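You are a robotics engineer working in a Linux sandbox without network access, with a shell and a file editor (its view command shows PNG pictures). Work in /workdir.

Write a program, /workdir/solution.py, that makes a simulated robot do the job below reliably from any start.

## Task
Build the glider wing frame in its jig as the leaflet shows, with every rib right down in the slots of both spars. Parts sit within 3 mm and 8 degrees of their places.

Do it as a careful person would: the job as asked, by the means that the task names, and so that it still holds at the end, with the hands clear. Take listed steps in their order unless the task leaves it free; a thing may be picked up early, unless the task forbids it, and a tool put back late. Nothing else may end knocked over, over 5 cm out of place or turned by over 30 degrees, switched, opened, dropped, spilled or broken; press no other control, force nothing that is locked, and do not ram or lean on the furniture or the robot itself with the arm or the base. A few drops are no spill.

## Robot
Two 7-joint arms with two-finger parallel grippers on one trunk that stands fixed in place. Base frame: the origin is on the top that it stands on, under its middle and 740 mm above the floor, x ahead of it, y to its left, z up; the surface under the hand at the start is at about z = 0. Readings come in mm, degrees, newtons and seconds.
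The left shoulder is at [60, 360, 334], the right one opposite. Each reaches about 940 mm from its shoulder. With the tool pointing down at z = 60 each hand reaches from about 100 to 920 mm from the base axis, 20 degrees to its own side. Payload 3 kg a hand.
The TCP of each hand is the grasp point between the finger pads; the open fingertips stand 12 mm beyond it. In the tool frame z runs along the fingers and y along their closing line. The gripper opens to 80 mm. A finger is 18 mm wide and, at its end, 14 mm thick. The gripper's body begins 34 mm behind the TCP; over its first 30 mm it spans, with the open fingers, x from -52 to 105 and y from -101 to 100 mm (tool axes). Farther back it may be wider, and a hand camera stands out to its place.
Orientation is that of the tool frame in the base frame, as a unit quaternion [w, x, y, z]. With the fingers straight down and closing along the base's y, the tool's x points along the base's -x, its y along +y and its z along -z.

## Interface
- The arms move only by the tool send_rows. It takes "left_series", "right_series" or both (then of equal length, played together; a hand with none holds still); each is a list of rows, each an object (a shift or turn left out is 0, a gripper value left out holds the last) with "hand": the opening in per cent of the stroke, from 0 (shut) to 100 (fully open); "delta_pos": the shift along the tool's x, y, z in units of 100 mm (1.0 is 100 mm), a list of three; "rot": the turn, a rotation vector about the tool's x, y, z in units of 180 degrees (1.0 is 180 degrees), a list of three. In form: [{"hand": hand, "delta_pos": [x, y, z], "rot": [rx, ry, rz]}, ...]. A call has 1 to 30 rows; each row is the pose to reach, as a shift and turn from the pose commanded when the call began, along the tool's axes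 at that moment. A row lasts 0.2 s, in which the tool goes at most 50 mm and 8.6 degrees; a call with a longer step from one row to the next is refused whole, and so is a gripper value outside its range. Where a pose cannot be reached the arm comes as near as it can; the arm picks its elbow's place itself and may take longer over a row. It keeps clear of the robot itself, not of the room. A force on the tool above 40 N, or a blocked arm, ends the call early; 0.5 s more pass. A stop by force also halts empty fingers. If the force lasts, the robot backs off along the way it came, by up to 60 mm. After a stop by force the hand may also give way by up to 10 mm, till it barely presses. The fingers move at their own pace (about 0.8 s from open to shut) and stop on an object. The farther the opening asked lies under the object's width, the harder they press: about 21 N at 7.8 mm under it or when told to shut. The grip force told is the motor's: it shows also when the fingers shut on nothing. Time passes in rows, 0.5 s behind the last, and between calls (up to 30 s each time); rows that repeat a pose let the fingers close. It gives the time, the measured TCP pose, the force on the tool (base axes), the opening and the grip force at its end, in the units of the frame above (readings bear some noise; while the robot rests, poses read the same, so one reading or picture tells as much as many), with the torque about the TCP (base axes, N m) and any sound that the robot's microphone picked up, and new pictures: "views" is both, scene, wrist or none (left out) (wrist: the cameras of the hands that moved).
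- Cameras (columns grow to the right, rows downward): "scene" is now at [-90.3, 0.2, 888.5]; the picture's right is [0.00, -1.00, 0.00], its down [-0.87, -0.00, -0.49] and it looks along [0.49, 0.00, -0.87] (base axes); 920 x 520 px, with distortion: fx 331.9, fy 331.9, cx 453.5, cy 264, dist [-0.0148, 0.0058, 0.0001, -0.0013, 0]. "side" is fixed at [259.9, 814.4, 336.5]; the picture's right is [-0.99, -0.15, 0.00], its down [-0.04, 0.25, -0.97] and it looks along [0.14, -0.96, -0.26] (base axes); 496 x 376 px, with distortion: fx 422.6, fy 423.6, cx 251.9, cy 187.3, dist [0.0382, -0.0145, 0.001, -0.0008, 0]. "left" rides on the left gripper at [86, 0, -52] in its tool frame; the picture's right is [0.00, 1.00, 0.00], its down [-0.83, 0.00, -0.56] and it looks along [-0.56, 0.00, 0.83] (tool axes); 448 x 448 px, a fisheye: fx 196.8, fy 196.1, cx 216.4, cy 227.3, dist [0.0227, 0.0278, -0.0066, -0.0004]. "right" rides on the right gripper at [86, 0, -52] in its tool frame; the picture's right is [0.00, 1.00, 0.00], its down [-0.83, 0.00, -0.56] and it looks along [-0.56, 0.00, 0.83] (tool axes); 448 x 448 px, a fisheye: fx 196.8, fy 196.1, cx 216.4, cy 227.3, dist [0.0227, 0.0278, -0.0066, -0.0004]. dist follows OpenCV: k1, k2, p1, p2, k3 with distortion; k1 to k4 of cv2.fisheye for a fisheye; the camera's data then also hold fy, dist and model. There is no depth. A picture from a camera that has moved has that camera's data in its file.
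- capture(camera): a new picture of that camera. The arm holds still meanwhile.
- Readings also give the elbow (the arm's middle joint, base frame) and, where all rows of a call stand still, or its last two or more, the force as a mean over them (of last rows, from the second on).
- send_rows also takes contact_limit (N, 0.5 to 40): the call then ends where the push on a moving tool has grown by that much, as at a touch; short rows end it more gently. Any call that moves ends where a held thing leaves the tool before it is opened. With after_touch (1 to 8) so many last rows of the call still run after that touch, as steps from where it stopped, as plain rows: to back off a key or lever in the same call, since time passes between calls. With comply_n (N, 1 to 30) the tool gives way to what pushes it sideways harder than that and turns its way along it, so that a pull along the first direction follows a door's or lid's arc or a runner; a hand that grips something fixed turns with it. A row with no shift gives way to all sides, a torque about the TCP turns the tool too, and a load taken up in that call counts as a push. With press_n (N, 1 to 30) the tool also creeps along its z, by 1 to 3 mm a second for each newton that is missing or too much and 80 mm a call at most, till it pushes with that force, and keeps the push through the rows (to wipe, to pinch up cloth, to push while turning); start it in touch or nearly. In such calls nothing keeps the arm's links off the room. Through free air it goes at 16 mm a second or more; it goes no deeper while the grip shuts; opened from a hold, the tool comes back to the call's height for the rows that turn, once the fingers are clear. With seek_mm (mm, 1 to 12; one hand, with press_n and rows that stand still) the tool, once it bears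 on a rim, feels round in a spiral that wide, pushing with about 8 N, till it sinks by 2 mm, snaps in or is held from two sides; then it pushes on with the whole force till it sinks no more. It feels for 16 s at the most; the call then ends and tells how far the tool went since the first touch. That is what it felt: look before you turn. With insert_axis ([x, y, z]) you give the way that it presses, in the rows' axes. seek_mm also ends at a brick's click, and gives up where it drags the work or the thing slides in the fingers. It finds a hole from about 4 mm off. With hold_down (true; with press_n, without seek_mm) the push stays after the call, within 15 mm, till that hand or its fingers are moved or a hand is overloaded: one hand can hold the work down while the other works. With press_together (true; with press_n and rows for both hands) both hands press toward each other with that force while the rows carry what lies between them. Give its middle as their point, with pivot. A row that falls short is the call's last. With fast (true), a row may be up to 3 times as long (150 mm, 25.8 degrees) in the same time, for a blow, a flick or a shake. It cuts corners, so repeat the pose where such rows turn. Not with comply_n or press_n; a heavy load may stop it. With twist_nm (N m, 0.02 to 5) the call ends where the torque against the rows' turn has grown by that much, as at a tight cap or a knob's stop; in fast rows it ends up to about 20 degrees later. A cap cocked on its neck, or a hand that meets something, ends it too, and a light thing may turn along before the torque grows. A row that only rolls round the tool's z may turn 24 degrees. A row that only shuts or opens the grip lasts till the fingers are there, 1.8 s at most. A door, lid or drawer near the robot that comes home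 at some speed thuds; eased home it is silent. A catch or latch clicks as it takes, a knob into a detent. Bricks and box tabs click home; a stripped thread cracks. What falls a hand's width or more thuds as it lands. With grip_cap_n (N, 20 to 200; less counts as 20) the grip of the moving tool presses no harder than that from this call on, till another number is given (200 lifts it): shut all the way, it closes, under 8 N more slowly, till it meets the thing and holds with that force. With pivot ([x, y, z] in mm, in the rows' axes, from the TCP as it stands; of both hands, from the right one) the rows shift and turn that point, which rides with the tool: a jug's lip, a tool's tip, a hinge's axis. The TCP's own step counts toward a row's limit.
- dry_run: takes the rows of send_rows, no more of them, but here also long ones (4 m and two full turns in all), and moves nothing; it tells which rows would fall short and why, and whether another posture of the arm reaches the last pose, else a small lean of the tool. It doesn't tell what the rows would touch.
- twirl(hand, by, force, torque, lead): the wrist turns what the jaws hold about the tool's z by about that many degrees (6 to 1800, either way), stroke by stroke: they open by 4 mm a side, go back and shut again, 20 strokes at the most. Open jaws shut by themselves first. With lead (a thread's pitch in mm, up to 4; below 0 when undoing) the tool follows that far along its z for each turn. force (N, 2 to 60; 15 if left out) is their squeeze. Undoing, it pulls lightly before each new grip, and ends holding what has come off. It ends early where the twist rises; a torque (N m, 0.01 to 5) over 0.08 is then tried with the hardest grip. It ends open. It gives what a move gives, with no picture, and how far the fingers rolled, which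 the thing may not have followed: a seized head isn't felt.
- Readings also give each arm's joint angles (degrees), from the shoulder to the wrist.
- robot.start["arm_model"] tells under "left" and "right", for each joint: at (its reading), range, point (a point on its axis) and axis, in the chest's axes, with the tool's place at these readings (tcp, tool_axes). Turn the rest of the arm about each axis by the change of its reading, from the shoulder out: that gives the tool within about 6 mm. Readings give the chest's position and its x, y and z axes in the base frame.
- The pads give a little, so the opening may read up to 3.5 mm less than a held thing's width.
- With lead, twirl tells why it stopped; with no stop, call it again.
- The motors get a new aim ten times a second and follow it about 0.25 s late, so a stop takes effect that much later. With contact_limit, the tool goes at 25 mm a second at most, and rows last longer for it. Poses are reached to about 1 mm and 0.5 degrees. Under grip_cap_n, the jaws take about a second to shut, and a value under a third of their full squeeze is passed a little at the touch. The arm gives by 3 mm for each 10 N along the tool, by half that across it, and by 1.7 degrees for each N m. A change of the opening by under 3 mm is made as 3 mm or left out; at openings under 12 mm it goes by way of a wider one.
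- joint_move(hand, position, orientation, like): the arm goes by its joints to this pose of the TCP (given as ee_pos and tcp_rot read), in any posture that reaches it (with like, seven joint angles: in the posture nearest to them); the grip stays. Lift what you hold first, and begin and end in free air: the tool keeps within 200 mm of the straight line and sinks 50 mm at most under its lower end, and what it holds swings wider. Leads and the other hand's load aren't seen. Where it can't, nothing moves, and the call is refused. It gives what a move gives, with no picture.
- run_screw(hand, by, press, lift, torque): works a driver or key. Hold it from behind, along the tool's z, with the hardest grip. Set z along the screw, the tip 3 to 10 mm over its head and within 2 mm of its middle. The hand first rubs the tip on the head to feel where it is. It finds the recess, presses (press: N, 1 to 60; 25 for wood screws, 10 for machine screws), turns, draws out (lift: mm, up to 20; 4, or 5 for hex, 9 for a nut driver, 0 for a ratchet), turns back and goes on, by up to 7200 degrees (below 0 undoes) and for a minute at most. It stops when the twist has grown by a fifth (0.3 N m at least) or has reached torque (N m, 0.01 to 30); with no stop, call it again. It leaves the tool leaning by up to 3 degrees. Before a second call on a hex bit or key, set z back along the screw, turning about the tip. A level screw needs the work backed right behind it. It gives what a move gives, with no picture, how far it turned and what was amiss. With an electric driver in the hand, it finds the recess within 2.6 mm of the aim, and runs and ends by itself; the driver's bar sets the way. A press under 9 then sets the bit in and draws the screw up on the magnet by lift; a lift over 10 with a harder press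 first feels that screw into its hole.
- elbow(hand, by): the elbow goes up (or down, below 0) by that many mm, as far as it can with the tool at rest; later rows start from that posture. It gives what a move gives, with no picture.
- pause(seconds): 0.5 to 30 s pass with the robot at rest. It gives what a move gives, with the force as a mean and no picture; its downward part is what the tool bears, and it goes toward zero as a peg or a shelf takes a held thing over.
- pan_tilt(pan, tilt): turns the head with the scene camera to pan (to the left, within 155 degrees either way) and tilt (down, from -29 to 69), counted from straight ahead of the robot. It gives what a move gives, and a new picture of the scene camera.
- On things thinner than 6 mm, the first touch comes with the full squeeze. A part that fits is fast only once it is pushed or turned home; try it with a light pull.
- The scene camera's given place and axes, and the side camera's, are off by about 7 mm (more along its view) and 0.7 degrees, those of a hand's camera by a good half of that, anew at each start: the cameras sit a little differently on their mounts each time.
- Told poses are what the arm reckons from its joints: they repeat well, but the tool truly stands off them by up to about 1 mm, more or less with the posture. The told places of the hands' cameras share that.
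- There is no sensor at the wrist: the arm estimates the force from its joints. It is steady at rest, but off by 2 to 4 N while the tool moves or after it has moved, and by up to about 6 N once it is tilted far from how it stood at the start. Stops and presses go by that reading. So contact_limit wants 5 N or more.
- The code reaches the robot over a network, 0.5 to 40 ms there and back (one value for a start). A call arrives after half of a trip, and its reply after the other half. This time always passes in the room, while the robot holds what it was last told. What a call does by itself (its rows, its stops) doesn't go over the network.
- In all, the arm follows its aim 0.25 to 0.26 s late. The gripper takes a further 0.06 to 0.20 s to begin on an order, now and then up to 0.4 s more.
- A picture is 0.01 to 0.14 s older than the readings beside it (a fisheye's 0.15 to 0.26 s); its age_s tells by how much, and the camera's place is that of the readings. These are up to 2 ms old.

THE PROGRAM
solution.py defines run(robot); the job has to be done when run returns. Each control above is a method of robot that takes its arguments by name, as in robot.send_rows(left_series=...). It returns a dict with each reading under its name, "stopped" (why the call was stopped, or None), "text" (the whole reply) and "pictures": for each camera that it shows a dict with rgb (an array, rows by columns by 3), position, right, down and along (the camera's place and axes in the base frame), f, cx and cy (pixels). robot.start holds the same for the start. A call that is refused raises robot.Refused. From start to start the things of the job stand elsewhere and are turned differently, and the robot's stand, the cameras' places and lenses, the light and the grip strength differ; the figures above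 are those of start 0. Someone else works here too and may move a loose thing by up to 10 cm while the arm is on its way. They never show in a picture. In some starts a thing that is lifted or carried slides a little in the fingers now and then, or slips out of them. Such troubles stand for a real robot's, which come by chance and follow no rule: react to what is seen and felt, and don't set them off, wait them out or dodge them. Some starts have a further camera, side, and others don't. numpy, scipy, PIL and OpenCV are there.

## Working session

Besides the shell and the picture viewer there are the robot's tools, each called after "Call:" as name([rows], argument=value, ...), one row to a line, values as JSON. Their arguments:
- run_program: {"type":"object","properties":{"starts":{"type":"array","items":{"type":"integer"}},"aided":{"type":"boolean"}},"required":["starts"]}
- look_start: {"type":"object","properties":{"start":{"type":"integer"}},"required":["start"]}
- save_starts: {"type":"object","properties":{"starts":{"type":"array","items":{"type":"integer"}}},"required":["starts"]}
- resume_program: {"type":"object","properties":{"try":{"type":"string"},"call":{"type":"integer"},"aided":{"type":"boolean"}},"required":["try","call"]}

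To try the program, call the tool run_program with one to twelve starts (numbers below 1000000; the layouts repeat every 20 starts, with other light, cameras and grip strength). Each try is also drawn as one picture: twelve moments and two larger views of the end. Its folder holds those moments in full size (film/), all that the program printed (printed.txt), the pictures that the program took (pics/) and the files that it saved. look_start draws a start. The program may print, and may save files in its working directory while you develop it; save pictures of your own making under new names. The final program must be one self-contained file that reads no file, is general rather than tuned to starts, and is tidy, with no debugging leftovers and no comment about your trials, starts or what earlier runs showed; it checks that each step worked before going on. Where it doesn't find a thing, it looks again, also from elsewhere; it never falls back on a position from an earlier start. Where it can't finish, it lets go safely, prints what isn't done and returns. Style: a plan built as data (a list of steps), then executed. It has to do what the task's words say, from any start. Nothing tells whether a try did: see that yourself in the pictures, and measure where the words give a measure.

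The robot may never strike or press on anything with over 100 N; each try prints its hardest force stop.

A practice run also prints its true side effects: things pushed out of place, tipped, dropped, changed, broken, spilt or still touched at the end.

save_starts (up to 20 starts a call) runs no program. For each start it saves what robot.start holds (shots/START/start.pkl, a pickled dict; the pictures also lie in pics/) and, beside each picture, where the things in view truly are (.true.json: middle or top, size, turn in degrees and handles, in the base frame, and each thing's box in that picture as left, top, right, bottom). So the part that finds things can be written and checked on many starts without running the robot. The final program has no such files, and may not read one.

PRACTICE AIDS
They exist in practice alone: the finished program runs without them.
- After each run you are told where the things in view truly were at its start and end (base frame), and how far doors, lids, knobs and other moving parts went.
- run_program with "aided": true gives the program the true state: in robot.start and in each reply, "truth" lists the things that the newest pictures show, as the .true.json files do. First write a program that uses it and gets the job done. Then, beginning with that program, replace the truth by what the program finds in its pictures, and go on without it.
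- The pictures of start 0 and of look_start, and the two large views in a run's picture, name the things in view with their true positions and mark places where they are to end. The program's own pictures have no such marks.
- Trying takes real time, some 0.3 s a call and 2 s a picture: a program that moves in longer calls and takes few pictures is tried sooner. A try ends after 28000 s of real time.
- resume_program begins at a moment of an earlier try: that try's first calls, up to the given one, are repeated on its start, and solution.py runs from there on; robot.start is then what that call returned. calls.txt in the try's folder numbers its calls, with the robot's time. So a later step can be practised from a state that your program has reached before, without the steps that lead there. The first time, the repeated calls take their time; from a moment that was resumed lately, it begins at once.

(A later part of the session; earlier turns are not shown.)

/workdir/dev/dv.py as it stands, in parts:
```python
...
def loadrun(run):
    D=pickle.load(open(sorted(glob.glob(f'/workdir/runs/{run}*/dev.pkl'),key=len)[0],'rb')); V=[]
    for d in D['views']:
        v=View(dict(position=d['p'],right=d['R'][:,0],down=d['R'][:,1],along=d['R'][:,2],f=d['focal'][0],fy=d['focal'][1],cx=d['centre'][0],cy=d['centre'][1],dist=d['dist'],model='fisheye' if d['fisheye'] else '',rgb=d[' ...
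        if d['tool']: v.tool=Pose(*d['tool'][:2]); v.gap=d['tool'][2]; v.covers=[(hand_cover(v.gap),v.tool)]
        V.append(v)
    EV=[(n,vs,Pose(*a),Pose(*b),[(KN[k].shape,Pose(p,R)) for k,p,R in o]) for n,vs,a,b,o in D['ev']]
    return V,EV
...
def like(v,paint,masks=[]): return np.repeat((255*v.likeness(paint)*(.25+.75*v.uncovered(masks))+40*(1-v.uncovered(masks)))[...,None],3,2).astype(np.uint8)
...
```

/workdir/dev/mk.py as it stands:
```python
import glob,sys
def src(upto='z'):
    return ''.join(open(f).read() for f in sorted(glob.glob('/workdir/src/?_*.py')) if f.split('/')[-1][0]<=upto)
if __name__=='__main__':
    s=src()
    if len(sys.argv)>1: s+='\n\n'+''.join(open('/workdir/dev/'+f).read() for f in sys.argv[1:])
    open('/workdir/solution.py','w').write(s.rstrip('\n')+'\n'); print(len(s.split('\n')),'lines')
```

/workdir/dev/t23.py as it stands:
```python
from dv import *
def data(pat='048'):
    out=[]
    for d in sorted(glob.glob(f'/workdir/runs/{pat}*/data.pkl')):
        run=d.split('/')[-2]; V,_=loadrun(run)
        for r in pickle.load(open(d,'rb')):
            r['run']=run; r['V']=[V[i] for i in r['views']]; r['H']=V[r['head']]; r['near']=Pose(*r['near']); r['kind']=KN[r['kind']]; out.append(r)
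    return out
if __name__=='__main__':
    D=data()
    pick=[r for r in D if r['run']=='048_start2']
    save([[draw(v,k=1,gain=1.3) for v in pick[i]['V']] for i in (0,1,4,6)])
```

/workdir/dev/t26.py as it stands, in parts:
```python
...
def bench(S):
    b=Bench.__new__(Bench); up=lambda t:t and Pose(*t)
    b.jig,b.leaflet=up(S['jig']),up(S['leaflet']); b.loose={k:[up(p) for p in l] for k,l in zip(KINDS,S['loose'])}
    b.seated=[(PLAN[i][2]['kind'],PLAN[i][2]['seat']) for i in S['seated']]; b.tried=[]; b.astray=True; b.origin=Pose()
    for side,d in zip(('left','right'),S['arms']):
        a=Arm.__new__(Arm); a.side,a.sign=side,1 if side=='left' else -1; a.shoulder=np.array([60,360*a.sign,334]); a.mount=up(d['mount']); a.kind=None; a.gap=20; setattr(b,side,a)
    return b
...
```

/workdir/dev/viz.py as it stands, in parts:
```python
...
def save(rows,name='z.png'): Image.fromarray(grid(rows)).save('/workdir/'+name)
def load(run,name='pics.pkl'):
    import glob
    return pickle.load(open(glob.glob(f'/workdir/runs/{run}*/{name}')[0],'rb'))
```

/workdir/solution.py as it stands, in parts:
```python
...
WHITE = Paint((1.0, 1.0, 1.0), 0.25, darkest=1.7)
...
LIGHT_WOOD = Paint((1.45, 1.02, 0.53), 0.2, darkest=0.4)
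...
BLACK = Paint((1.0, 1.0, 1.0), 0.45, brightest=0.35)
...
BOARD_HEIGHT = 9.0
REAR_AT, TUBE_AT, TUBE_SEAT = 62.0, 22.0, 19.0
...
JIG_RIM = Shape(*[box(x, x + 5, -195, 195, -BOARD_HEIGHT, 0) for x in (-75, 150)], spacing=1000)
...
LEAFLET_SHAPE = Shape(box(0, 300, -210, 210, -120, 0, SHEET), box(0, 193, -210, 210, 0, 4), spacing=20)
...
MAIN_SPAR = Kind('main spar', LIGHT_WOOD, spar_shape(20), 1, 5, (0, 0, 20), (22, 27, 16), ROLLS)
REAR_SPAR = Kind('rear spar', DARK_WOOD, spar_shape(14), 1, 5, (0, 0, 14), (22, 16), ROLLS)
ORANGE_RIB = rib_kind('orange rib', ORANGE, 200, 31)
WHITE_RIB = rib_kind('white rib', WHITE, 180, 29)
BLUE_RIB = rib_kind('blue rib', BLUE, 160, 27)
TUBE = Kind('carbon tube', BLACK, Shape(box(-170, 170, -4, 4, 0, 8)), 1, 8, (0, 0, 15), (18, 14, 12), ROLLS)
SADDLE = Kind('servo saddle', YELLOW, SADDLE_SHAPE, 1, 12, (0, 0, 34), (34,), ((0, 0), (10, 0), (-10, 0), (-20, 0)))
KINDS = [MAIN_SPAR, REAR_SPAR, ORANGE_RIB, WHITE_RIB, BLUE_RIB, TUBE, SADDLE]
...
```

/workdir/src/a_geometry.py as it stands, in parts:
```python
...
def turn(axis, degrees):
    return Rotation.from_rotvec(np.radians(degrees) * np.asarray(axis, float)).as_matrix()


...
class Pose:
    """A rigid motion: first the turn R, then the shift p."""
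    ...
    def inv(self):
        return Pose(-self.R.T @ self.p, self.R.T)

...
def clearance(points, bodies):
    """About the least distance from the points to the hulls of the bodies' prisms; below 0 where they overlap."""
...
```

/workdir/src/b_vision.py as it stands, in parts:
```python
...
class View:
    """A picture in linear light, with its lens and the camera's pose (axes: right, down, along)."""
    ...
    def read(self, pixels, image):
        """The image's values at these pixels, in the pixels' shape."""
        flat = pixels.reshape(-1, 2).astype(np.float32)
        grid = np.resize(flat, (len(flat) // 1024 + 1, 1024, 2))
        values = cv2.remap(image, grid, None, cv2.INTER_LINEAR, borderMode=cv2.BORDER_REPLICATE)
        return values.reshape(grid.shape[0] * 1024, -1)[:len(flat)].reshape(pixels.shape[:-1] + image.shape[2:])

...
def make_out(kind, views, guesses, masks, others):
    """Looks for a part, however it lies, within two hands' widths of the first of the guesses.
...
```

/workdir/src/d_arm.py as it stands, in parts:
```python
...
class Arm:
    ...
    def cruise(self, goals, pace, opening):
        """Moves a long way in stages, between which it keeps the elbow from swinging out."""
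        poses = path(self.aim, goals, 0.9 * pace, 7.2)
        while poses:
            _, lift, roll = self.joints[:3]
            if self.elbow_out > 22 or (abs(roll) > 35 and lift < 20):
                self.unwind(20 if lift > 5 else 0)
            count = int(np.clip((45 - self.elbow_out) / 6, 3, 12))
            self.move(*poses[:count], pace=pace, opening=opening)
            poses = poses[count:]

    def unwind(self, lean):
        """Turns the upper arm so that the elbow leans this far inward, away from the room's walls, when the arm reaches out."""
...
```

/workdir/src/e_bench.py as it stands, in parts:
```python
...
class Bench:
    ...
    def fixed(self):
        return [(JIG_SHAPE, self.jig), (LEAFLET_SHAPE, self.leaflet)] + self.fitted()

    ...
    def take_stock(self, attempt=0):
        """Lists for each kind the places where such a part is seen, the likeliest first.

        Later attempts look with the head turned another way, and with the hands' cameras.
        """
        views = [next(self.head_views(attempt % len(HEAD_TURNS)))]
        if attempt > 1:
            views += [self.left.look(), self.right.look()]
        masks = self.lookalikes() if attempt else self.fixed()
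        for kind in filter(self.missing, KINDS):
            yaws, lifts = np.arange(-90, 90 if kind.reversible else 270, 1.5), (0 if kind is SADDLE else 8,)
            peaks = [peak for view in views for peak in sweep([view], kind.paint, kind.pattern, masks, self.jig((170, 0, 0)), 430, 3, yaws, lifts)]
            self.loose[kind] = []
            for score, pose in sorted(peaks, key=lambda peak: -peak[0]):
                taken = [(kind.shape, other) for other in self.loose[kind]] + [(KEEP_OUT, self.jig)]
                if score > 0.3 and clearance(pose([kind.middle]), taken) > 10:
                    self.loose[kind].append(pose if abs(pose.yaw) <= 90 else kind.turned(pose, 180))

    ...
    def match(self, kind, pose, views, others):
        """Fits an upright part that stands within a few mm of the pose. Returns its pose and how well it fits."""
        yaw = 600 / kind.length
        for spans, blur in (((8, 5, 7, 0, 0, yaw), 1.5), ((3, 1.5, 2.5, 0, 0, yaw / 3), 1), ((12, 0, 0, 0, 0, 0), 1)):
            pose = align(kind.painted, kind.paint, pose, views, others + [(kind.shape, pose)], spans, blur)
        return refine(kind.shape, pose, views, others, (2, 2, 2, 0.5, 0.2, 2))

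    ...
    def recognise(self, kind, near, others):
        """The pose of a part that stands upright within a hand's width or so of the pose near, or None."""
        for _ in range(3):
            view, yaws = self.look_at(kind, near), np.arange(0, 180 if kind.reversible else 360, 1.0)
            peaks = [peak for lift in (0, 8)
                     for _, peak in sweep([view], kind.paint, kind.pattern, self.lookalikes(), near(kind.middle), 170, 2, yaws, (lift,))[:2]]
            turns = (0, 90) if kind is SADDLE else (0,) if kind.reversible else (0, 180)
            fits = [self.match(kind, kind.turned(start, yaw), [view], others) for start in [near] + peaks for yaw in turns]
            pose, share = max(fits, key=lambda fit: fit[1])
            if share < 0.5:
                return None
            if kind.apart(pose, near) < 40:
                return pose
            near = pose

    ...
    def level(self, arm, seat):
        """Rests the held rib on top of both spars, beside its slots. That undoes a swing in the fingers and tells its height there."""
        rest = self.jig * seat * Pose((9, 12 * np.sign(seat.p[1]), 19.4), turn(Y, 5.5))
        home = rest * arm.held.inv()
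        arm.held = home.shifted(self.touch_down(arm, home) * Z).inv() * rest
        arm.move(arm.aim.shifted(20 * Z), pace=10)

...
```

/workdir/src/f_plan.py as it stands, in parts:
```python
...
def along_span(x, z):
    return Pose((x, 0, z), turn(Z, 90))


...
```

```bash
cd /workdir; awk '$1>=944 && $1<=954' runs/049_start0/trace.txt | cut -c1-220; python - <<'E'
import re,glob,ast
import numpy as np
rows=[]
for f in glob.glob('/workdir/runs/0[45]*/trace.txt'):
    if f.split('/')[-2][:3]<'047': continue
    last={}
    tprev=0
    for l in open(f):
        m=re.match(r'(\d+) (\w+) ([\d.]+) (\[.*?\]) (\[.*?\]) elbow (\[.*?\]) (\[.*?\])',l)
        if not m: continue
        n,h,t=int(m[1]),m[2],float(m[3]); p,e,j=[np.array(ast.literal_eval(m[i])) for i in (4,6,7)]
        s=1 if h=='left' else -1; out=s*e[1]-360
        if h in last and out>36: rows.append((f.split('/')[-2],n,h,round(last[h][0]),round(out),last[h][1][:3].tolist(),j[:3].tolist(),round(np.linalg.norm(p-last[h][2])),p.round().tolist()))
        last[h]=(out,j,p)
for r in sorted(rows,key=lambda r:-r[4])[:40]: print(r)
print(len(rows))
E
```

```text
944 right 1643.0 [613.8, -389.6, 80.3] [0.089, -0.12, 0.989, 0.01] elbow [265.0, -352.2, 587.8] [4.5, 24.3, -5.9, 131.9, 19.4, 14.7, -32.9] [0.1, -0.7, 0.8] 33.9
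945 right 1643.8 [613.8, -389.6, 80.2] [0.088, -0.12, 0.989, 0.01] elbow [265.0, -352.2, 587.8] [4.5, 24.3, -5.9, 131.9, 19.4, 14.7, -32.9] [0.0, -0.8, 0.7] 33.9
946 right 1646.1 [614.3, -389.5, 34.7] [0.087, -0.116, 0.989, 0.01] elbow [294.9, -351.9, 560.9] [3.3, 31.3, -3.7, 129.5, 24.3, 10.2, -36.7] [-0.6, -1.3, 1.2] 33.9
947 right 1647.8 [614.3, -389.2, 34.9] [0.088, -0.116, 0.989, 0.009] elbow [294.0, -352.0, 560.8] [3.4, 31.3, -3.8, 129.5, 24.2, 10.2, -36.6] [-0.7, -1.4, 1.1] 12.0
948 right 1649.0 [614.1, -389.3, 50.2] [0.088, -0.116, 0.989, 0.009] elbow [284.8, -350.0, 571.2] [4.4, 29.0, -5.0, 130.3, 23.3, 11.8, -35.7] [-0.9, -0.3, -0.4] 12.0
949 right 1649.9 [614.3, -389.2, 79.5] [0.085, -0.121, 0.989, 0.011] elbow [265.9, -348.0, 586.9] [6.2, 24.7, -7.4, 131.3, 21.0, 15.6, -34.0] [-0.1, -0.9, 0.0] 12.0
950 right 1652.8 [447.1, -201.0, 91.9] [0.135, -0.458, 0.876, -0.074] elbow [158.9, -258.0, 628.0] [68.6, 13.1, -41.9, 161.2, 0.1, -6.6, -26.7] [-0.1, -1.4, -0.1] 19.9
951 right 1654.5 [473.7, -274.4, 153.5] [0.086, -0.297, 0.95, -0.052] elbow [133.9, -411.0, 648.0] [82.9, -10.9, -76.8, 155.8, -43.7, 21.0, 11.0] [0.8, -0.3, 0.4] 19.9
952 right 1657.0 [473.3, -274.7, 153.5] [0.088, -0.298, 0.949, -0.052] elbow [123.1, -356.1, 655.2] [27.0, -3.8, -17.3, 158.2, -21.6, 15.6, -5.0] [0.5, -1.3, 0.9] 19.9
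953 right 1658.8 [519.5, -394.8, 260.0] [-0.001, -0.003, 1.0, 0.002] elbow [89.1, -386.1, 658.0] [20.1, -10.1, -24.3, 140.6, -5.3, 48.9, -0.7] [0.4, 0.2, -0.8] 19.9
954 right 1660.5 [519.5, -394.8, 260.1] [-0.001, -0.003, 1.0, 0.001] elbow [90.2, -363.1, 658.9] [-3.4, -9.3, -1.0, 140.6, -0.1, 48.7, -4.6] [0.1, 1.0, -0.3] 19.9
('051_start35', 771, 'right', -167, 53, [67.5, 23.7, -24.7], [47.6, -12.6, -48.2], 395, [513.0, -368.0, 246.0])
('049_start0', 951, 'right', -102, 51, [68.6, 13.1, -41.9], [82.9, -10.9, -76.8], 99, [474.0, -274.0, 154.0])
('051_start24', 797, 'right', -158, 49, [61.3, 22.9, -18.7], [39.9, -12.1, -43.6], 421, [522.0, -392.0, 258.0])
('051_start26', 762, 'right', -155, 46, [58.4, 22.7, -15.7], [36.4, -12.2, -40.6], 426, [518.0, -396.0, 258.0])
('051_start32', 720, 'right', -219, 46, [79.2, 29.6, -11.9], [50.0, -14.2, -40.0], 509, [477.0, -280.0, 220.0])
('051_start31', 750, 'right', -149, 40, [53.9, 22.6, -11.0], [31.7, -11.6, -35.9], 427, [518.0, -395.0, 258.0])
('050_start2', 718, 'right', 18, 39, [-20.7, 41.7, 60.5], [-42.6, 19.6, 65.3], 122, [454.0, -152.0, 208.0])
('048_start2', 117, 'right', 21, 39, [-16.1, -2.0, -1.1], [-16.0, 9.0, -2.0], 45, [338.0, -450.0, 39.0])
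('048_start2', 118, 'right', 39, 39, [-16.0, 9.0, -2.0], [-16.0, 9.0, -2.0], 0, [338.0, -449.0, 39.0])
('051_start8', 165, 'right', 21, 39, [-15.9, -2.1, -1.4], [-15.8, 9.0, -2.3], 46, [338.0, -450.0, 39.0])
('051_start8', 166, 'right', 39, 39, [-15.8, 9.0, -2.3], [-15.8, 9.0, -2.3], 0, [338.0, -450.0, 39.0])
('051_start30', 730, 'right', -155, 39, [53.7, 24.4, -10.8], [31.8, -11.2, -35.9], 429, [520.0, -395.0, 258.0])
('051_start28', 808, 'right', -82, 38, [55.6, 3.8, -3.7], [24.8, -9.7, -35.2], 474, [520.0, -447.0, 259.0])
('051_start29', 712, 'right', -147, 37, [51.8, 22.7, -8.8], [30.0, -11.2, -34.2], 429, [519.0, -396.0, 260.0])
('051_start32', 459, 'right', 25, 37, [-16.2, 3.9, 2.8], [-13.2, 18.5, 2.7], 119, [592.0, -458.0, 120.0])
15
```

```bash
cd /workdir; ls dev; ls runs/051_start34/pics | head -30; head -40 runs/051_start34/calls.txt | cut -c1-140; sed -n 1,70p runs/051_start34/log.txt | cut -c1-230; cat dev/t26.py | head -40
```

```text
base.py
cal0.py
cc.py
colstat.py
core.py
dv.py
e20.py
e24.py
e28.py
fake.py
he0L.pkl
he0left.pkl
he0right.pkl
lib0.py
lib1.py
log.py
mk.py
o_data.py
o_deep.py
o_drop.py
o_hand.py
o_slide.py
poses048.pkl
prof.py
prof2.py
res.py
t1.py
t10.py
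t11.py
t12.py
t13.py
t14.py
t15.py
t16.py
t17.py
t18.py
t19.py
t2.py
t20.py
t21.py
t22.py
t23.py
t24.py
t25.py
t26.py
t27.py
t28.py
t29.py
t3.py
t30.py
t31.py
t4.py
t5.py
t6.py
t7.py
t8.py
t9.py
t_find.py
t_sad.py
tr.py
viz.py
vz.py
x1.py
xp.py
000_left.json
000_left.png
000_right.json
000_right.png
000_scene.json
000_scene.png
000_side.json
000_side.png
001_scene.json
001_scene.png
004_scene.json
004_scene.png
006_left.json
006_left.png
009_left.json
009_left.png
013_left.json
013_left.png
015_left.json
015_left.png
021_right.json
021_right.png
024_right.json
024_right.png
028_right.json
028_right.png
030_right.json
030_right.png
035_scene.json
035_scene.png
1 1.1 s pan_tilt
2 3.5 s send_rows
3 5.6 s send_rows
4 6.8 s pan_tilt
5 11.3 s send_rows
6 12.2 s send_rows
7 14.4 s send_rows
8 15.3 s send_rows
9 18.3 s send_rows
10 19.1 s send_rows
11 20.0 s send_rows
12 21.8 s send_rows
13 22.7 s send_rows
14 26.2 s send_rows
15 27.0 s send_rows
16 28.8 s send_rows
17 30.5 s send_rows
18 31.4 s send_rows
19 33.6 s send_rows
20 34.6 s send_rows
21 37.5 s send_rows
22 38.3 s send_rows
23 39.2 s send_rows
24 41.4 s send_rows
25 42.3 s send_rows
26 46.2 s send_rows
27 46.9 s send_rows
28 48.8 s joint_move
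29 49.9 s pan_tilt
30 51.4 s pan_tilt
31 54.4 s pan_tilt
32 62.0 s send_rows
33 62.9 s send_rows
34 69.4 s send_rows
35 70.3 s send_rows
36 71.3 s send_rows
37 72.5 s send_rows
38 75.1 s send_rows
39 76.9 s send_rows
40 78.0 s send_rows
   0.0 STEP find the jig call 0 cpu 1
   1.1     lines v [0] [ 256.7 -118.9    9. ][ 0.   0.  -0.1] step [-1.27  1.1  -0.    0.    0.   -0.08] share 1.00
   1.1 STEP draw the hands back call 1 cpu 1
   5.6 STEP find the leaflet call 3 cpu 1
   6.8   leaflet [ 546. -120.    0.][0. 0. 1.]
   6.8 STEP calibrate the left hand's camera call 4 cpu 3
  22.7     lines v [1, 2, 3, 4] [ 254.5 -105.2    9. ][ 0.  -0.   0.2] step [ 0.81  0.18 -0.03  0.   -0.    0.23] share 1.00
  22.7   bias [0.   0.   0.03] mount [ 85.7   0.5 -50.8][-34.4  -0.2  89.7]
  27.0 STEP calibrate the right hand's camera call 15 cpu 4
  42.3     lines v [5, 6, 7, 8] [ 254.5 -105.8    9.4][-0.  -0.   0.2] step [-1.6  -9.61  0.43 -0.   -0.    0.08] share 1.00
  42.3   bias [ 0.08  0.61 -0.43] mount [ 89.3  -1.9 -56. ][-34.2  -0.3  90. ]
  48.8 STEP calibrate the head's camera call 28 cpu 5
  49.9     lines v [9] [ 253.4 -119.9    9. ][ 0.   0.  -0.1] step [ 1.37  0.09 -0.    0.    0.   -0.13] share 1.00
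  49.9     lines v [9] [ 254.5 -105.2    9. ][ 0.  -0.   0.2] step [ 0.  0. -0. -0. -0. -0.] share 1.00
  49.9 STEP measure where the leaflet stands call 29 cpu 6
  51.4   leaflet [ 550. -104.    0.][0. 0. 0.]
  51.4 STEP find the parts call 30 cpu 8
  54.4   stock main spar [(518.0, -102.0, -90), (821.0, 189.0, -14), (818.0, 153.0, 0), (818.0, 171.0, -6)]
  54.4   stock rear spar [(518.0, -114.0, -90), (482.0, -96.0, -90), (392.0, -444.0, 2), (338.0, 189.0, 0)]
  54.4   stock orange rib [(332.0, 192.0, 2), (332.0, -447.0, -2)]
  54.4   stock white rib [(335.0, -357.0, -2), (320.0, 150.0, 2), (365.0, 255.0, 3), (-23.0, -281.0, 13)]
  54.4   stock blue rib [(332.0, 237.0, 2), (332.0, -402.0, -2)]
  54.4   stock carbon tube [(446.0, -105.0, -90)]
  54.4   stock servo saddle [(605.0, -414.0, -22), (800.0, -405.0, -45), (509.0, 9.0, -80)]
  54.4 STEP rear spar into the jig call 31 cpu 12
  62.9     refine rear spar v [10] [ 520.6 -104.8   15.7][  0.   -0.  -89.7] step [-0.   -0.11  0.22  0.02 -0.03 -0.04] share 0.83
  62.9     refine rear spar v [10] [ 488.  -107.3   -0.8][-0.   0.1 90.3] step [-0.35  0.   -0.05 -0.    0.05  0.02] share 0.62
  62.9     refine rear spar v [10] [ 492.1 -167.6   -1. ][ 0.   0.  88.5] step [ 0.01 -0.27  0.21  0.    0.04  0.08] share 0.31
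  62.9     refine rear spar v [10] [ 484.6 -105.1    9.7][ 0.   0.  90.3] step [ 0.01  0.14  0.14  0.03  0.   -0.04] share 0.82
  62.9     refine rear spar v [10] [ 487.1 -163.8   11.1][ 0.  -0.  88.2] step [-0.07 -0.13 -0.38  0.01 -0.05 -0.17] share 0.33
  62.9     grasp ('[ 515.1 -104.8   29.6][ 23.   -0.  -89.7]', 22)
  71.3     refine rear spar v [11] [ 520.9 -104.9   15.7][  0.  -0. -90.] step [ 0.12  0.01  0.02 -0.01 -0.01 -0.  ] share 0.87
  71.3     grasp ('[ 515.4 -104.9   29.6][ 23.  -0. -90.]', 22)
  79.2   took rear spar gap 4.2 slip [-0.61  0.   -0.87  0.   -0.01  0.  ] call 41
  83.7     refine rear spar v [12] [ 316.6 -106.4   30.1][  0.1  -0.4 -89.8] step [-0.02  0.39  0.19 -0.16 -0.03  0.12] share 0.92
  83.7   home [ 316.1 -105.1   23. ][  0.2   0.  -90. ] gap 4.2 call 44
  91.0     press 316,-105 -> 6.2 | 11.8/-0 8.3/0 6.7/2 6.2/8 6.2/13 6.9/0 | xy [ 0.09 -0.09]
  94.3     refine rear spar v [13] [ 316.3 -105.5   29.2][  0.1  -0.4 -89.8] step [-0.01  0.03  0.05  0.    0.03 -0.05] share 0.92
  94.3   home [ 316.1 -105.1   22.9][  0.2   0.  -89.9] gap 4.2 call 54
  99.8     press 316,-104 -> 9.9 | 11.7/1 10.0/4 9.9/11 10.8/-1 | xy [ 0.13 -0.78]
 102.9     refine rear spar v [14] [ 316.8 -104.7   29. ][ -0.2   1.  -89.9] step [-0.07 -0.02  0.09 -0.01  0.01  0.01] share 0.96
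 102.9   home [ 316.1 -105.    23.2][  0.2  -0.9 -89.9] gap 4.2 call 62
 109.1     press 316,-106 -> 10.0 | 12.0/1 10.1/5 10.0/11 10.0/13 9.9/1 | xy [0.21 0.45]
 112.2     refine rear spar v [15] [ 316.6 -105.3   28.9][  0.1  -0.9 -89.8] step [ 0.06  0.02  0.15 -0.   -0.17 -0.02] share 0.92
 112.2   home [ 316.1 -105.1   23. ][  0.2   0.  -89.9] gap 4.2 call 71
 120.7     press 315,-105 -> 6.2 | 13.5/5 10.1/1 7.0/3 6.2/8 6.2/11 6.2/16 6.7/-0 | xy [1.43 0.13]
 124.1     refine rear spar v [16] [ 316.6 -105.5   29.1][  0.1  -0.1 -89.9] step [ 0.01 -0.02  0.05  0.03  0.    0.  ] share 0.92
 124.1   home [ 316.1 -105.1   23. ][  0.1   0.  -89.9] gap 4.2 call 82
 131.4     press 318,-105 -> 6.0 | 11.3/1 7.7/-0 6.0/2 6.0/11 6.0/13 6.0/0 | xy [-0.7   0.12]
 134.7     refine rear spar v [17] [ 316.3 -104.8   29.1][  0.1   0.  -89.9] step [-0.01  0.03  0.01 -0.03 -0.    0.04] share 0.90
 134.7   home [ 316.1 -105.1   23. ][  0.2   0.  -89.9] gap 4.2 call 92
 140.2     press 316,-102 -> 10.7 | 11.4/2 10.7/5 10.7/13 10.8/1 | xy [ 0.14 -0.17]
 143.3     refine rear spar v [18] [ 316.5 -105.1   28.7][ -0.1   1.1 -89.9] step [ 0.03 -0.01 -0.13 -0.    0.12  0.04] share 0.96
 143.3   home [ 316.1 -105.    23.1][  0.2  -1.1 -90. ] gap 4.2 call 100
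 149.9     press 316,-108 -> 10.5 | 11.9/1 10.5/5 10.5/10 10.5/15 10.6/0 | xy [ 0.12 -0.09]
 151.2 TROUBLE the rear spar does not go into its seat
 153.2     grasp None
 153.2     grasp None
 153.2     grasp None
 153.2     grasp None
 153.2     grasp None
 153.2     grasp None
 153.2     grasp None
 153.2     grasp None
 153.2 TROUBLE there is no room to set the rear spar down
 157.6     grasp None
 157.6     grasp None
 157.6     grasp None
 157.6     grasp None
 157.6     grasp None
from t23 import *
import time,os
class R0:
    pass
def bench(S):
    b=Bench.__new__(Bench); up=lambda t:t and Pose(*t)
    b.jig,b.leaflet=up(S['jig']),up(S['leaflet']); b.loose={k:[up(p) for p in l] for k,l in zip(KINDS,S['loose'])}
    b.seated=[(PLAN[i][2]['kind'],PLAN[i][2]['seat']) for i in S['seated']]; b.tried=[]; b.astray=True; b.origin=Pose()
    for side,d in zip(('left','right'),S['arms']):
        a=Arm.__new__(Arm); a.side,a.sign=side,1 if side=='left' else -1; a.shoulder=np.array([60,360*a.sign,334]); a.mount=up(d['mount']); a.kind=None; a.gap=20; setattr(b,side,a)
    return b
def G(g): return '%s open %.0f w %.1f held %s'%(P(g.tool*Pose(R=turn(Y,180))),g.opening,g.width,P(g.held.inv()*Pose(R=turn(Y,180))))
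if __name__=='__main__':
    D=data(); poses=pickle.load(open('poses048.pkl','rb')); sel=[int(a) for a in sys.argv[1:]]
    for i,r in enumerate(D):
        if sel and i not in sel: continue
        b=bench(r['state']); k=r['kind']; p=k.squared(Pose(*poses[i])); t0=time.time(); others=b.bodies()
        n=[a.side for a in (b.left,b.right) if b.plan_grasp(a,k,p,others,None)]
        c=b.improvise(k,p,others)
        print(i,k.name,P(p),'normal',n,'|',c and (c[0].side,G(c[1])),'%.1fs'%(time.time()-t0),flush=True)
```

```bash
cd /workdir/dev; cat ../runs/051_start34/pics/035_scene.json; echo; ls ../runs/051_start34/pics | grep scene.png | head; cat > t32.py <<'E'
# stock regression on the head views of earlier runs
from t26 import bench
from dv import *
import json,os
from PIL import Image
def picture(f):
    d=json.load(open(f[:-4]+'.json')); d['rgb']=np.array(Image.open(f).convert('RGB')); return d
def cases():
    for d in sorted(glob.glob('/workdir/runs/0*/dev.pkl')):
        run=d.split('/')[-2]
        if run[:3]<'040': continue
        S=[s for s in pickle.load(open(d,'rb')).get('states',{}).values() if s['name'].startswith('rear spar')]
        F=sorted(glob.glob(d[:-7]+'pics/*_scene.png'))
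        if S and len(F)>5 and 'find the parts' in open(d[:-7]+'log.txt').read(): yield run,S[0],F[5]
if __name__=='__main__':
    part,of=map(int,(sys.argv[1] if len(sys.argv)>1 else '0/1').split('/'))
    for n,(run,S,f) in enumerate(cases()):
        if n%of!=part: continue
        b=bench(S); v=View(picture(f)); v.pose=v.pose*Pose(*S['head_error']); b.head_views=lambda a: iter([v]); b.take_stock()
        out=[]
        for k in KINDS:
            L=[b.jig.inv()(p.p) for p in b.loose[k]]
            def good(p):
                if k is SADDLE: return p[1]<-150 and 150<p[0]<450
                if k.reversible: return abs(p[0]-{MAIN_SPAR:266,REAR_SPAR:230,TUBE:194}[k])<8 and abs(p[1])<25
                return abs(abs(p[1])-{ORANGE_RIB:300,WHITE_RIB:300,BLUE_RIB:300}[k])<55 and 50<p[0]<100
            if len(L)<k.count or not all(good(p) for p in L[:k.count]): out.append((k.name,[p[:2].round().tolist() for p in L[:4]]))
        print(run,[len(b.loose[k]) for k in KINDS],out,flush=True)
E
(OMP_NUM_THREADS=1 python t32.py 0/2 > /tmp/o0 2>&1 & OMP_NUM_THREADS=1 python t32.py 1/2 > /tmp/o1 2>&1; wait); sort /tmp/o0 /tmp/o1
```

```text
{"position": [-93.3, -14.3, 887.1], "right": [-0.21, -0.9777, 0.0], "down": [-0.863, 0.1853, -0.4701], "along": [0.4596, -0.0987, -0.8826], "f": 376.0, "cx": 453.5, "cy": 264.0, "fy": 376.1, "dist": [-0.0148, 0.0058, 0.0001, -0.0013, 0], "model": "radial", "age_s": 0.026}
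000_scene.png
001_scene.png
004_scene.png
035_scene.png
036_scene.png
037_scene.png
043_start22 [3, 8, 2, 1, 2, 24, 10] [('white rib', [[79.0, 256.0]])]
043_start23 [7, 4, 4, 3, 2, 15, 11] [('main spar', [[266.0, 117.0], [233.0, 48.0], [473.0, 396.0], [68.0, 399.0]])]
043_start24 [15, 8, 3, 7, 2, 17, 8] [('main spar', [[598.0, 304.0], [475.0, 394.0], [490.0, 397.0], [490.0, 322.0]]), ('white rib', [[80.0, 257.0], [526.0, 325.0], [-275.0, 336.0], [589.0, 355.0]])]
043_start25 [15, 8, 4, 6, 2, 20, 10] [('main spar', [[236.0, -18.0], [599.0, 309.0], [599.0, 324.0], [479.0, 303.0]])]
043_start26 [12, 8, 2, 4, 2, 16, 7] []
043_start27 [10, 8, 3, 7, 2, 19, 9] [('main spar', [[531.0, 253.0], [528.0, 274.0], [471.0, 326.0], [493.0, 392.0]])]
048_start13 [18, 10, 4, 6, 3, 16, 11] []
048_start16 [9, 10, 3, 5, 2, 16, 9] []
048_start2 [4, 5, 3, 2, 2, 19, 9] [('main spar', [[476.0, 282.0], [560.0, 285.0], [446.0, 369.0], [146.0, 387.0]]), ('white rib', [[68.0, -256.0], [17.0, 252.0]]), ('carbon tube', [[164.0, -21.0], [194.0, 0.0], [221.0, 396.0], [254.0, -3.0]])]
048_start5 [9, 12, 6, 8, 4, 16, 12] [('main spar', [[233.0, -17.0], [266.0, -23.0], [470.0, 399.0], [561.0, 267.0]])]
048_start7 [11, 7, 5, 3, 2, 18, 10] [('main spar', [[561.0, 260.0], [471.0, 398.0], [561.0, 287.0], [594.0, 308.0]]), ('carbon tube', [[254.0, -0.0], [197.0, -3.0], [176.0, 6.0], [213.0, 399.0]])]
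048_start9 [10, 7, 4, 4, 2, 18, 8] [('carbon tube', [[164.0, 9.0], [251.0, -0.0], [209.0, 3.0], [231.0, 393.0]])]
049_start0 [12, 12, 3, 4, 3, 17, 8] [('white rib', [[71.0, 256.0], [-61.0, -357.0], [557.0, 345.0], [-274.0, 334.0]])]
049_start2 [5, 5, 2, 2, 2, 21, 8] [('main spar', [[475.0, 283.0], [58.0, 381.0], [502.0, 292.0], [40.0, 405.0]]), ('white rib', [[69.0, -256.0], [20.0, 252.0]]), ('carbon tube', [[164.0, -27.0], [194.0, 3.0], [223.0, 396.0], [254.0, -6.0]])]
051_start22 [2, 6, 4, 1, 2, 21, 9] [('main spar', [[266.0, 123.0], [139.0, 384.0]]), ('white rib', [[68.0, 255.0]])]
051_start24 [18, 4, 3, 6, 2, 13, 8] [('main spar', [[595.0, 312.0], [473.0, 397.0], [266.0, 26.0], [491.0, 400.0]]), ('white rib', [[67.0, 257.0], [-275.0, 334.0], [539.0, 336.0], [-157.0, 354.0]])]
051_start26 [14, 10, 3, 4, 2, 16, 6] []
051_start28 [8, 6, 4, 5, 2, 18, 10] [('main spar', [[472.0, 382.0], [517.0, 256.0], [523.0, 286.0], [490.0, 385.0]])]
051_start29 [8, 6, 5, 3, 2, 18, 10] []
051_start30 [10, 8, 4, 4, 2, 20, 7] [('main spar', [[599.0, 327.0], [596.0, 294.0], [233.0, -18.0], [521.0, 318.0]])]
051_start31 [11, 8, 4, 5, 3, 19, 9] []
051_start32 [11, 5, 3, 5, 2, 19, 12] [('carbon tube', [[173.0, 15.0], [254.0, 8.0], [215.0, 402.0], [488.0, -399.0]])]
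051_start34 [13, 4, 2, 4, 2, 12, 3] [('white rib', [[534.0, 311.0], [88.0, -255.0], [33.0, 252.0], [-278.0, -175.0]])]
051_start35 [14, 10, 4, 4, 2, 20, 10] []
051_start36 [4, 5, 4, 2, 2, 20, 10] [('carbon tube', [[164.0, -30.0], [194.0, -3.0], [251.0, 0.0], [214.0, 393.0]])]
051_start8 [11, 8, 4, 7, 2, 19, 9] [('main spar', [[548.0, 267.0], [545.0, 291.0], [503.0, 309.0], [440.0, 369.0]])]
```

```bash
cd /workdir/dev; diff <(python -c "import mk; print(mk.src())") ../runs/051_start34/solution.py | head -60; cat > t33.py <<'E'
from t32 import *
run,S,f=[c for c in cases() if c[0]==sys.argv[1]][0]
b=bench(S); v=View(picture(f))
save([[v.rgb,like(v,LIGHT_WOOD)],[like(v,BLACK),like(v,WHITE)]])
E
python t33.py 051_start24
```

```text
207,211d206
<     @property
<     def needs_light(self):
<         """Whether it is told by being brighter than the table, which holds only on faces that look up."""
<         return self.darkest > 1
< 
271,272c266
<         table = np.where(greyish, level, np.median(level[greyish]))
<         around = cv2.medianBlur((255 * table ** (1 / 2.2)).astype(np.uint8), window)
---
>         around = cv2.medianBlur((255 * level.clip(0, 1) ** (1 / 2.2)).astype(np.uint8), window)
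347d340
<         telling = ramp(facing[..., 2], 0.2, 0.6) if kind.paint.needs_light else 1
349c342
<             painted = telling * dot(facing, unit(view.pose.p - skin)).clip(0) * view.read(view.project(skin), evidence)[..., 0]
---
>             painted = dot(facing, unit(view.pose.p - skin)).clip(0) * view.read(view.project(skin), evidence)[..., 0]
529c522
< WHITE = Paint((1.0, 1.0, 1.0), 0.25, darkest=1.9)
---
> WHITE = Paint((1.0, 1.0, 1.0), 0.25, darkest=1.7)
534c527
< DARK_WOOD = Paint((1.74, 0.83, 0.43), 0.16, brightest=0.7)
---
> DARK_WOOD = Paint((1.95, 0.75, 0.3), 0.35, brightest=0.6)
1606a1600,1727
> 
> # ---- dev logging (not part of the final program)
> import pickle, time, traceback
> np.set_printoptions(suppress=True, precision=2, linewidth=220)
> _F = None; _ev = []; _T = [0.0]
> def LOG(*a):
>     print('%6.1f' % _T[0], *a, file=_F, flush=True)
> def _p(pose): return '%s%s' % (pose.p.round(1), np.degrees(Rotation.from_matrix(pose.R).as_euler('xyz')).round(1))
> class Spy:
>     def __init__(s, robot):
>         s.r, s.start, s.Refused, s.known, s.n, s.trace = robot, robot.start, robot.Refused, [], 0, None; s.see(robot.start)
>     def see(s, r):
>         from scipy.optimize import linear_sum_assignment as lsa
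>         T = [t for t in (r.get('truth') or []) if any(w in t['name'] for w in ('spar', 'rib', 'tube', 'saddle', 'leaflet', 'carton'))]
>         pairs = {}
>         if T and s.known:
>             C = np.array([[np.linalg.norm(np.array(t['centre']) - k['centre']) + (1e5 if k['name'] != t['name'] else 0) + 20 * abs(max(k['size']) - max(t['size'])) for k in s.known] for t in T])
>             pairs = {i: j for i, j in zip(*lsa(C)) if C[i, j] < 1e4}
>         for i, t in enumerate(T):
>             if i not in pairs: s.known.append(dict(t)); continue
>             k = s.known[pairs[i]]; c = np.array(t['centre'])
>             if np.linalg.norm(c - k['centre']) > 2.5 or abs(t['tilt'] - k['tilt']) > 5:
>                 near = min(np.linalg.norm(c - r[h + '_ee_pos']) for h in ('left', 'right')) if 'left_ee_pos' in r else 0
>                 if near > 60 or t['tilt'] > 30: LOG('   !! moved', t['name'], k['centre'], k['yaw'], '->', t['centre'], t['yaw'], t['tilt'])
>                 k.update(t)
>     def __getattr__(s, name):
>         def f(**kw):
>             r = getattr(s.r, name)(**kw); s.n += 1; _T[0] = r.get('t', _T[0]); s.see(r)
>             extra = [l for l in r['text'].split('\n') if any(w in l for w in ('leant', 'short', 'sound', 'thud', 'heard', 'left the', 'slid', 'slip', 'click')) and 'truth' not in l]
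>             if extra or r['stopped']: LOG('   ## call', s.n, r['stopped'], extra)
>             for h in ('left', 'right'):
>                 if h + '_series' in kw or kw.get('hand') == h: print(s.n, h, r['t'], r[h + '_ee_pos'], r[h + '_tcp_rot'], 'elbow', r[h + '_elbow'], r[h + '_joint angles'], r[h + '_force'], r[h + '_finger_gap'], file=_G)
>             if getattr(s, 'trace', None) is not None: s.trace.append(r)
>             return r
```

View /workdir/z.png

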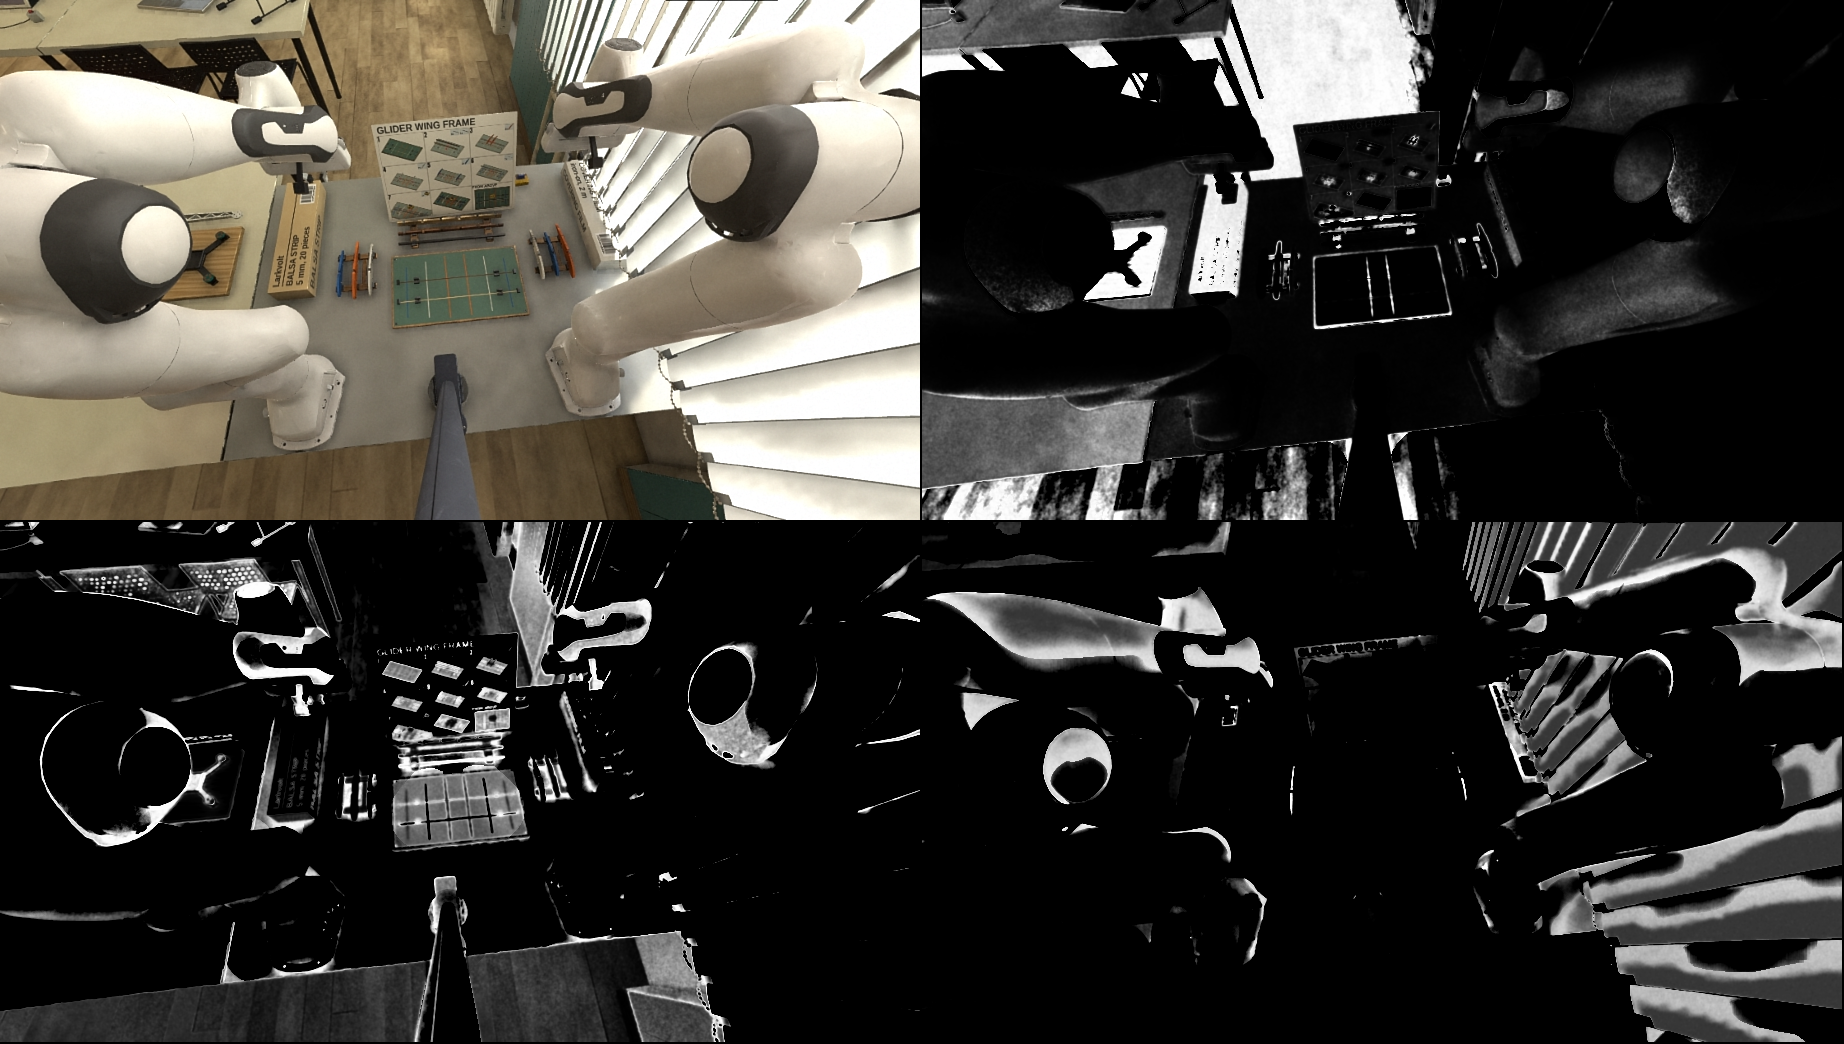

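```bash
cd /workdir; rm -rf /tmp/src_bak8; cp -r src /tmp/src_bak8; python - <<'E'
p='/workdir/src/b_vision.py'; s=open(p).read()
old="""        table = np.where(greyish, level, np.median(level[greyish]))
        around = cv2.medianBlur((255 * table ** (1 / 2.2)).astype(np.uint8), window)
"""
new="""        ground = np.where(greyish, level, np.median(level[greyish])) if paint.needs_light and self.fisheye else level.clip(0, 1)
        around = cv2.medianBlur((255 * ground ** (1 / 2.2)).astype(np.uint8), window)
"""
assert old in s; open(p,'w').write(s.replace(old,new))
E
cd dev; (OMP_NUM_THREADS=1 python t32.py 0/2 > /tmp/o0 2>&1 & OMP_NUM_THREADS=1 python t32.py 1/2 > /tmp/o1 2>&1; wait); sort /tmp/o0 /tmp/o1
```

```text
043_start22 [21, 4, 4, 12, 2, 6, 10] []
043_start23 [14, 2, 3, 6, 2, 2, 11] [('main spar', [[257.0, 0.0], [599.0, 330.0], [233.0, -18.0], [521.0, -267.0]])]
043_start24 [22, 3, 3, 10, 2, 3, 8] [('white rib', [[79.0, 255.0], [580.0, 337.0], [30.0, -252.0], [-278.0, 336.0]])]
043_start25 [18, 6, 4, 6, 2, 3, 10] []
043_start26 [14, 5, 2, 6, 2, 5, 7] [('main spar', [[257.0, 1.0], [597.0, 297.0], [233.0, -24.0], [522.0, 326.0]]), ('white rib', [[66.0, 255.0], [566.0, -393.0], [573.0, 336.0], [79.0, -256.0]])]
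043_start27 [17, 5, 4, 10, 2, 5, 9] [('main spar', [[257.0, -0.0], [583.0, -290.0], [600.0, 307.0], [233.0, -21.0]])]
048_start13 [25, 5, 5, 12, 3, 2, 11] []
048_start16 [21, 7, 4, 12, 2, 3, 9] []
048_start2 [21, 4, 3, 10, 2, 3, 9] []
048_start5 [18, 6, 4, 9, 4, 1, 12] []
048_start7 [19, 3, 6, 7, 2, 4, 10] [('main spar', [[257.0, -0.0], [600.0, 317.0], [233.0, -24.0], [561.0, 260.0]])]
048_start9 [18, 4, 6, 10, 2, 5, 8] []
049_start0 [23, 7, 3, 12, 3, 2, 8] [('white rib', [[68.0, 256.0], [566.0, 336.0], [80.0, -255.0], [-61.0, -357.0]])]
049_start2 [19, 4, 3, 9, 2, 4, 8] []
051_start22 [19, 4, 4, 12, 2, 3, 9] []
051_start24 [20, 2, 3, 12, 2, 4, 8] [('white rib', [[67.0, 257.0], [572.0, 339.0], [27.0, -251.0], [584.0, 363.0]])]
051_start26 [18, 6, 2, 5, 2, 4, 6] [('main spar', [[257.0, 1.0], [233.0, -32.0], [596.0, 298.0], [518.0, 327.0]]), ('white rib', [[78.0, 254.0], [569.0, 336.0], [79.0, -256.0], [527.0, -378.0]])]
051_start28 [18, 4, 4, 9, 2, 3, 10] [('main spar', [[254.0, 0.0], [233.0, 45.0], [600.0, -359.0], [517.0, 262.0]])]
051_start29 [17, 4, 5, 7, 2, 3, 10] []
051_start30 [17, 5, 3, 8, 2, 3, 7] [('main spar', [[257.0, 0.0], [584.0, 318.0], [599.0, -270.0], [233.0, -33.0]])]
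051_start31 [18, 6, 5, 7, 3, 3, 9] [('main spar', [[257.0, 0.0], [597.0, 308.0], [236.0, -24.0], [520.0, 245.0]]), ('carbon tube', [[185.0, 3.0], [162.0, -192.0], [-256.0, 88.0]])]
051_start32 [22, 4, 6, 11, 2, 7, 12] [('carbon tube', [[173.0, 15.0], [242.0, 404.0], [488.0, -399.0], [-228.0, 84.0]])]
051_start34 [19, 4, 2, 8, 2, 1, 3] []
051_start35 [14, 7, 4, 11, 2, 3, 10] [('main spar', [[257.0, 0.0], [598.0, 311.0], [233.0, -33.0], [597.0, -292.0]])]
051_start36 [21, 2, 3, 7, 2, 2, 10] []
051_start8 [16, 5, 6, 10, 2, 8, 9] [('main spar', [[254.0, -0.0], [233.0, -36.0], [545.0, -306.0], [554.0, 300.0]])]
```

```bash
cd /workdir; python - <<'E'
p='/workdir/src/e_bench.py'; s=open(p).read()
old="""                if score > 0.3 and clearance(pose([kind.middle]), taken) > 10:
"""
new="""                on_bench = abs(self.jig.inv()(pose(kind.shape.points))[:, 0] - 180).max() < 380
                if score > 0.3 and on_bench and clearance(pose([kind.middle]), taken) > 10:
"""
assert old in s; s=s.replace(old,new)
old="""            pose, share = max(fits, key=lambda fit: fit[1])
            if share < 0.5:
                return None
"""
new="""            pose, share = max((fit for fit in fits if fit[0].p[2] < BOARD_HEIGHT + 4), key=lambda fit: fit[1], default=(near, 0))
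            if share < 0.5:
                return None
"""
assert old in s; s=s.replace(old,new)
open(p,'w').write(s)
p='/workdir/src/d_arm.py'; s=open(p).read()
old="""            _, lift, roll = self.joints[:3]
            if self.elbow_out > 22 or (abs(roll) > 35 and lift < 20):
                self.unwind(20 if lift > 5 else 0)
            count = int(np.clip((45 - self.elbow_out) / 6, 3, 12))
"""
new="""            _, lift, roll = self.joints[:3]
            if self.elbow_out > 22 or (abs(roll) > 35 and lift < 20):
                self.unwind(20 if lift > 5 else 0)
            count = int(np.clip(min(45 - self.elbow_out, 80 - abs(self.joints[0])) / 6, 3, 12))
"""
assert old in s; s=s.replace(old,new); open(p,'w').write(s)
E
cd dev; cat > t34.py <<'E'
# is the main spar mistaken for the rear spar when that is out of sight?
from t26 import bench
from dv import *
for d in sorted(glob.glob('/workdir/runs/051*/dev.pkl')):
    run=d.split('/')[-2]; D=pickle.load(open(d,'rb')); V,EV=loadrun(run)
    S=[s for s in D['states'].values() if s['name'].startswith('rear spar')][0]; b=bench(S)
    E=[e for e in EV if e[0]=='main spar']
    if not E: E=[e for e in EV if e[0]=='rear spar']
    v=V[E[0][1][0]]; near=b.jig*Pose((266,0,0),turn(Z,90))
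    masks=[(JIG_RIM,b.jig),(LEAFLET_SHAPE,b.leaflet),(REAR_SPAR.shape,b.jig*along_span(REAR_AT,0))]
    out=[]
    for k in (REAR_SPAR,MAIN_SPAR):
        f=make_out(k,[v],[near],masks,b.fixed()); out.append([(round(float(s),2),b.jig.inv()(p(k.middle)).round().tolist()) for p,s in f[:2]])
    print(run,out,flush=True)
E
python t34.py
```

```text
051_start22 [[(0.36, [265.0, 1.0, 14.0]), (0.35, [257.0, 8.0, 0.0])], [(0.85, [267.0, 1.0, 11.0]), (0.66, [263.0, 1.0, 13.0])]]
051_start24 [[(0.57, [268.0, -1.0, 9.0]), (0.41, [271.0, -2.0, 4.0])], [(0.77, [267.0, -1.0, 11.0]), (0.55, [276.0, -4.0, 0.0])]]
051_start26 [[(0.57, [267.0, 2.0, 12.0]), (0.5, [272.0, -38.0, 5.0])], [(0.84, [266.0, 2.0, 11.0]), (0.78, [266.0, 2.0, 11.0])]]
051_start28 [[(0.44, [267.0, 1.0, 21.0]), (0.42, [267.0, 5.0, 10.0])], [(0.51, [270.0, 2.0, 10.0]), (0.49, [267.0, 1.0, 16.0])]]
051_start29 [[(0.36, [240.0, -59.0, 19.0]), (0.34, [252.0, -16.0, 27.0])], [(0.84, [266.0, -0.0, 11.0]), (0.66, [261.0, -1.0, 15.0])]]
051_start30 [[(0.36, [245.0, 49.0, 7.0]), (0.35, [264.0, 0.0, 14.0])], [(0.8, [266.0, 0.0, 11.0]), (0.59, [268.0, 0.0, 15.0])]]
051_start31 [[(0.56, [268.0, -2.0, 11.0]), (0.46, [264.0, 2.0, 9.0])], [(0.77, [266.0, 2.0, 11.0]), (0.76, [266.0, 2.0, 11.0])]]
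051_start32 [[(0.55, [267.0, 1.0, 11.0]), (0.39, [242.0, 58.0, 12.0])], [(0.79, [266.0, -2.0, 11.0]), (0.62, [274.0, -7.0, 3.0])]]
051_start34 [[(0.66, [232.0, -3.0, 8.0]), (0.58, [233.0, -3.0, 9.0])], [(0.83, [266.0, -0.0, 11.0]), (0.67, [263.0, 0.0, 11.0])]]
051_start35 [[(0.47, [265.0, 6.0, 5.0]), (0.46, [241.0, 63.0, 15.0])], [(0.84, [266.0, 1.0, 10.0]), (0.68, [262.0, 1.0, 13.0])]]
051_start36 [[(0.4, [265.0, 1.0, 13.0]), (0.38, [242.0, -58.0, 16.0])], [(0.87, [266.0, 1.0, 11.0]), (0.69, [261.0, 1.0, 14.0])]]
051_start8 [[(0.46, [272.0, 0.0, 1.0]), (0.4, [239.0, 61.0, 18.0])], [(0.58, [263.0, 6.0, 7.0]), (0.53, [271.0, 5.0, 9.0])]]
```

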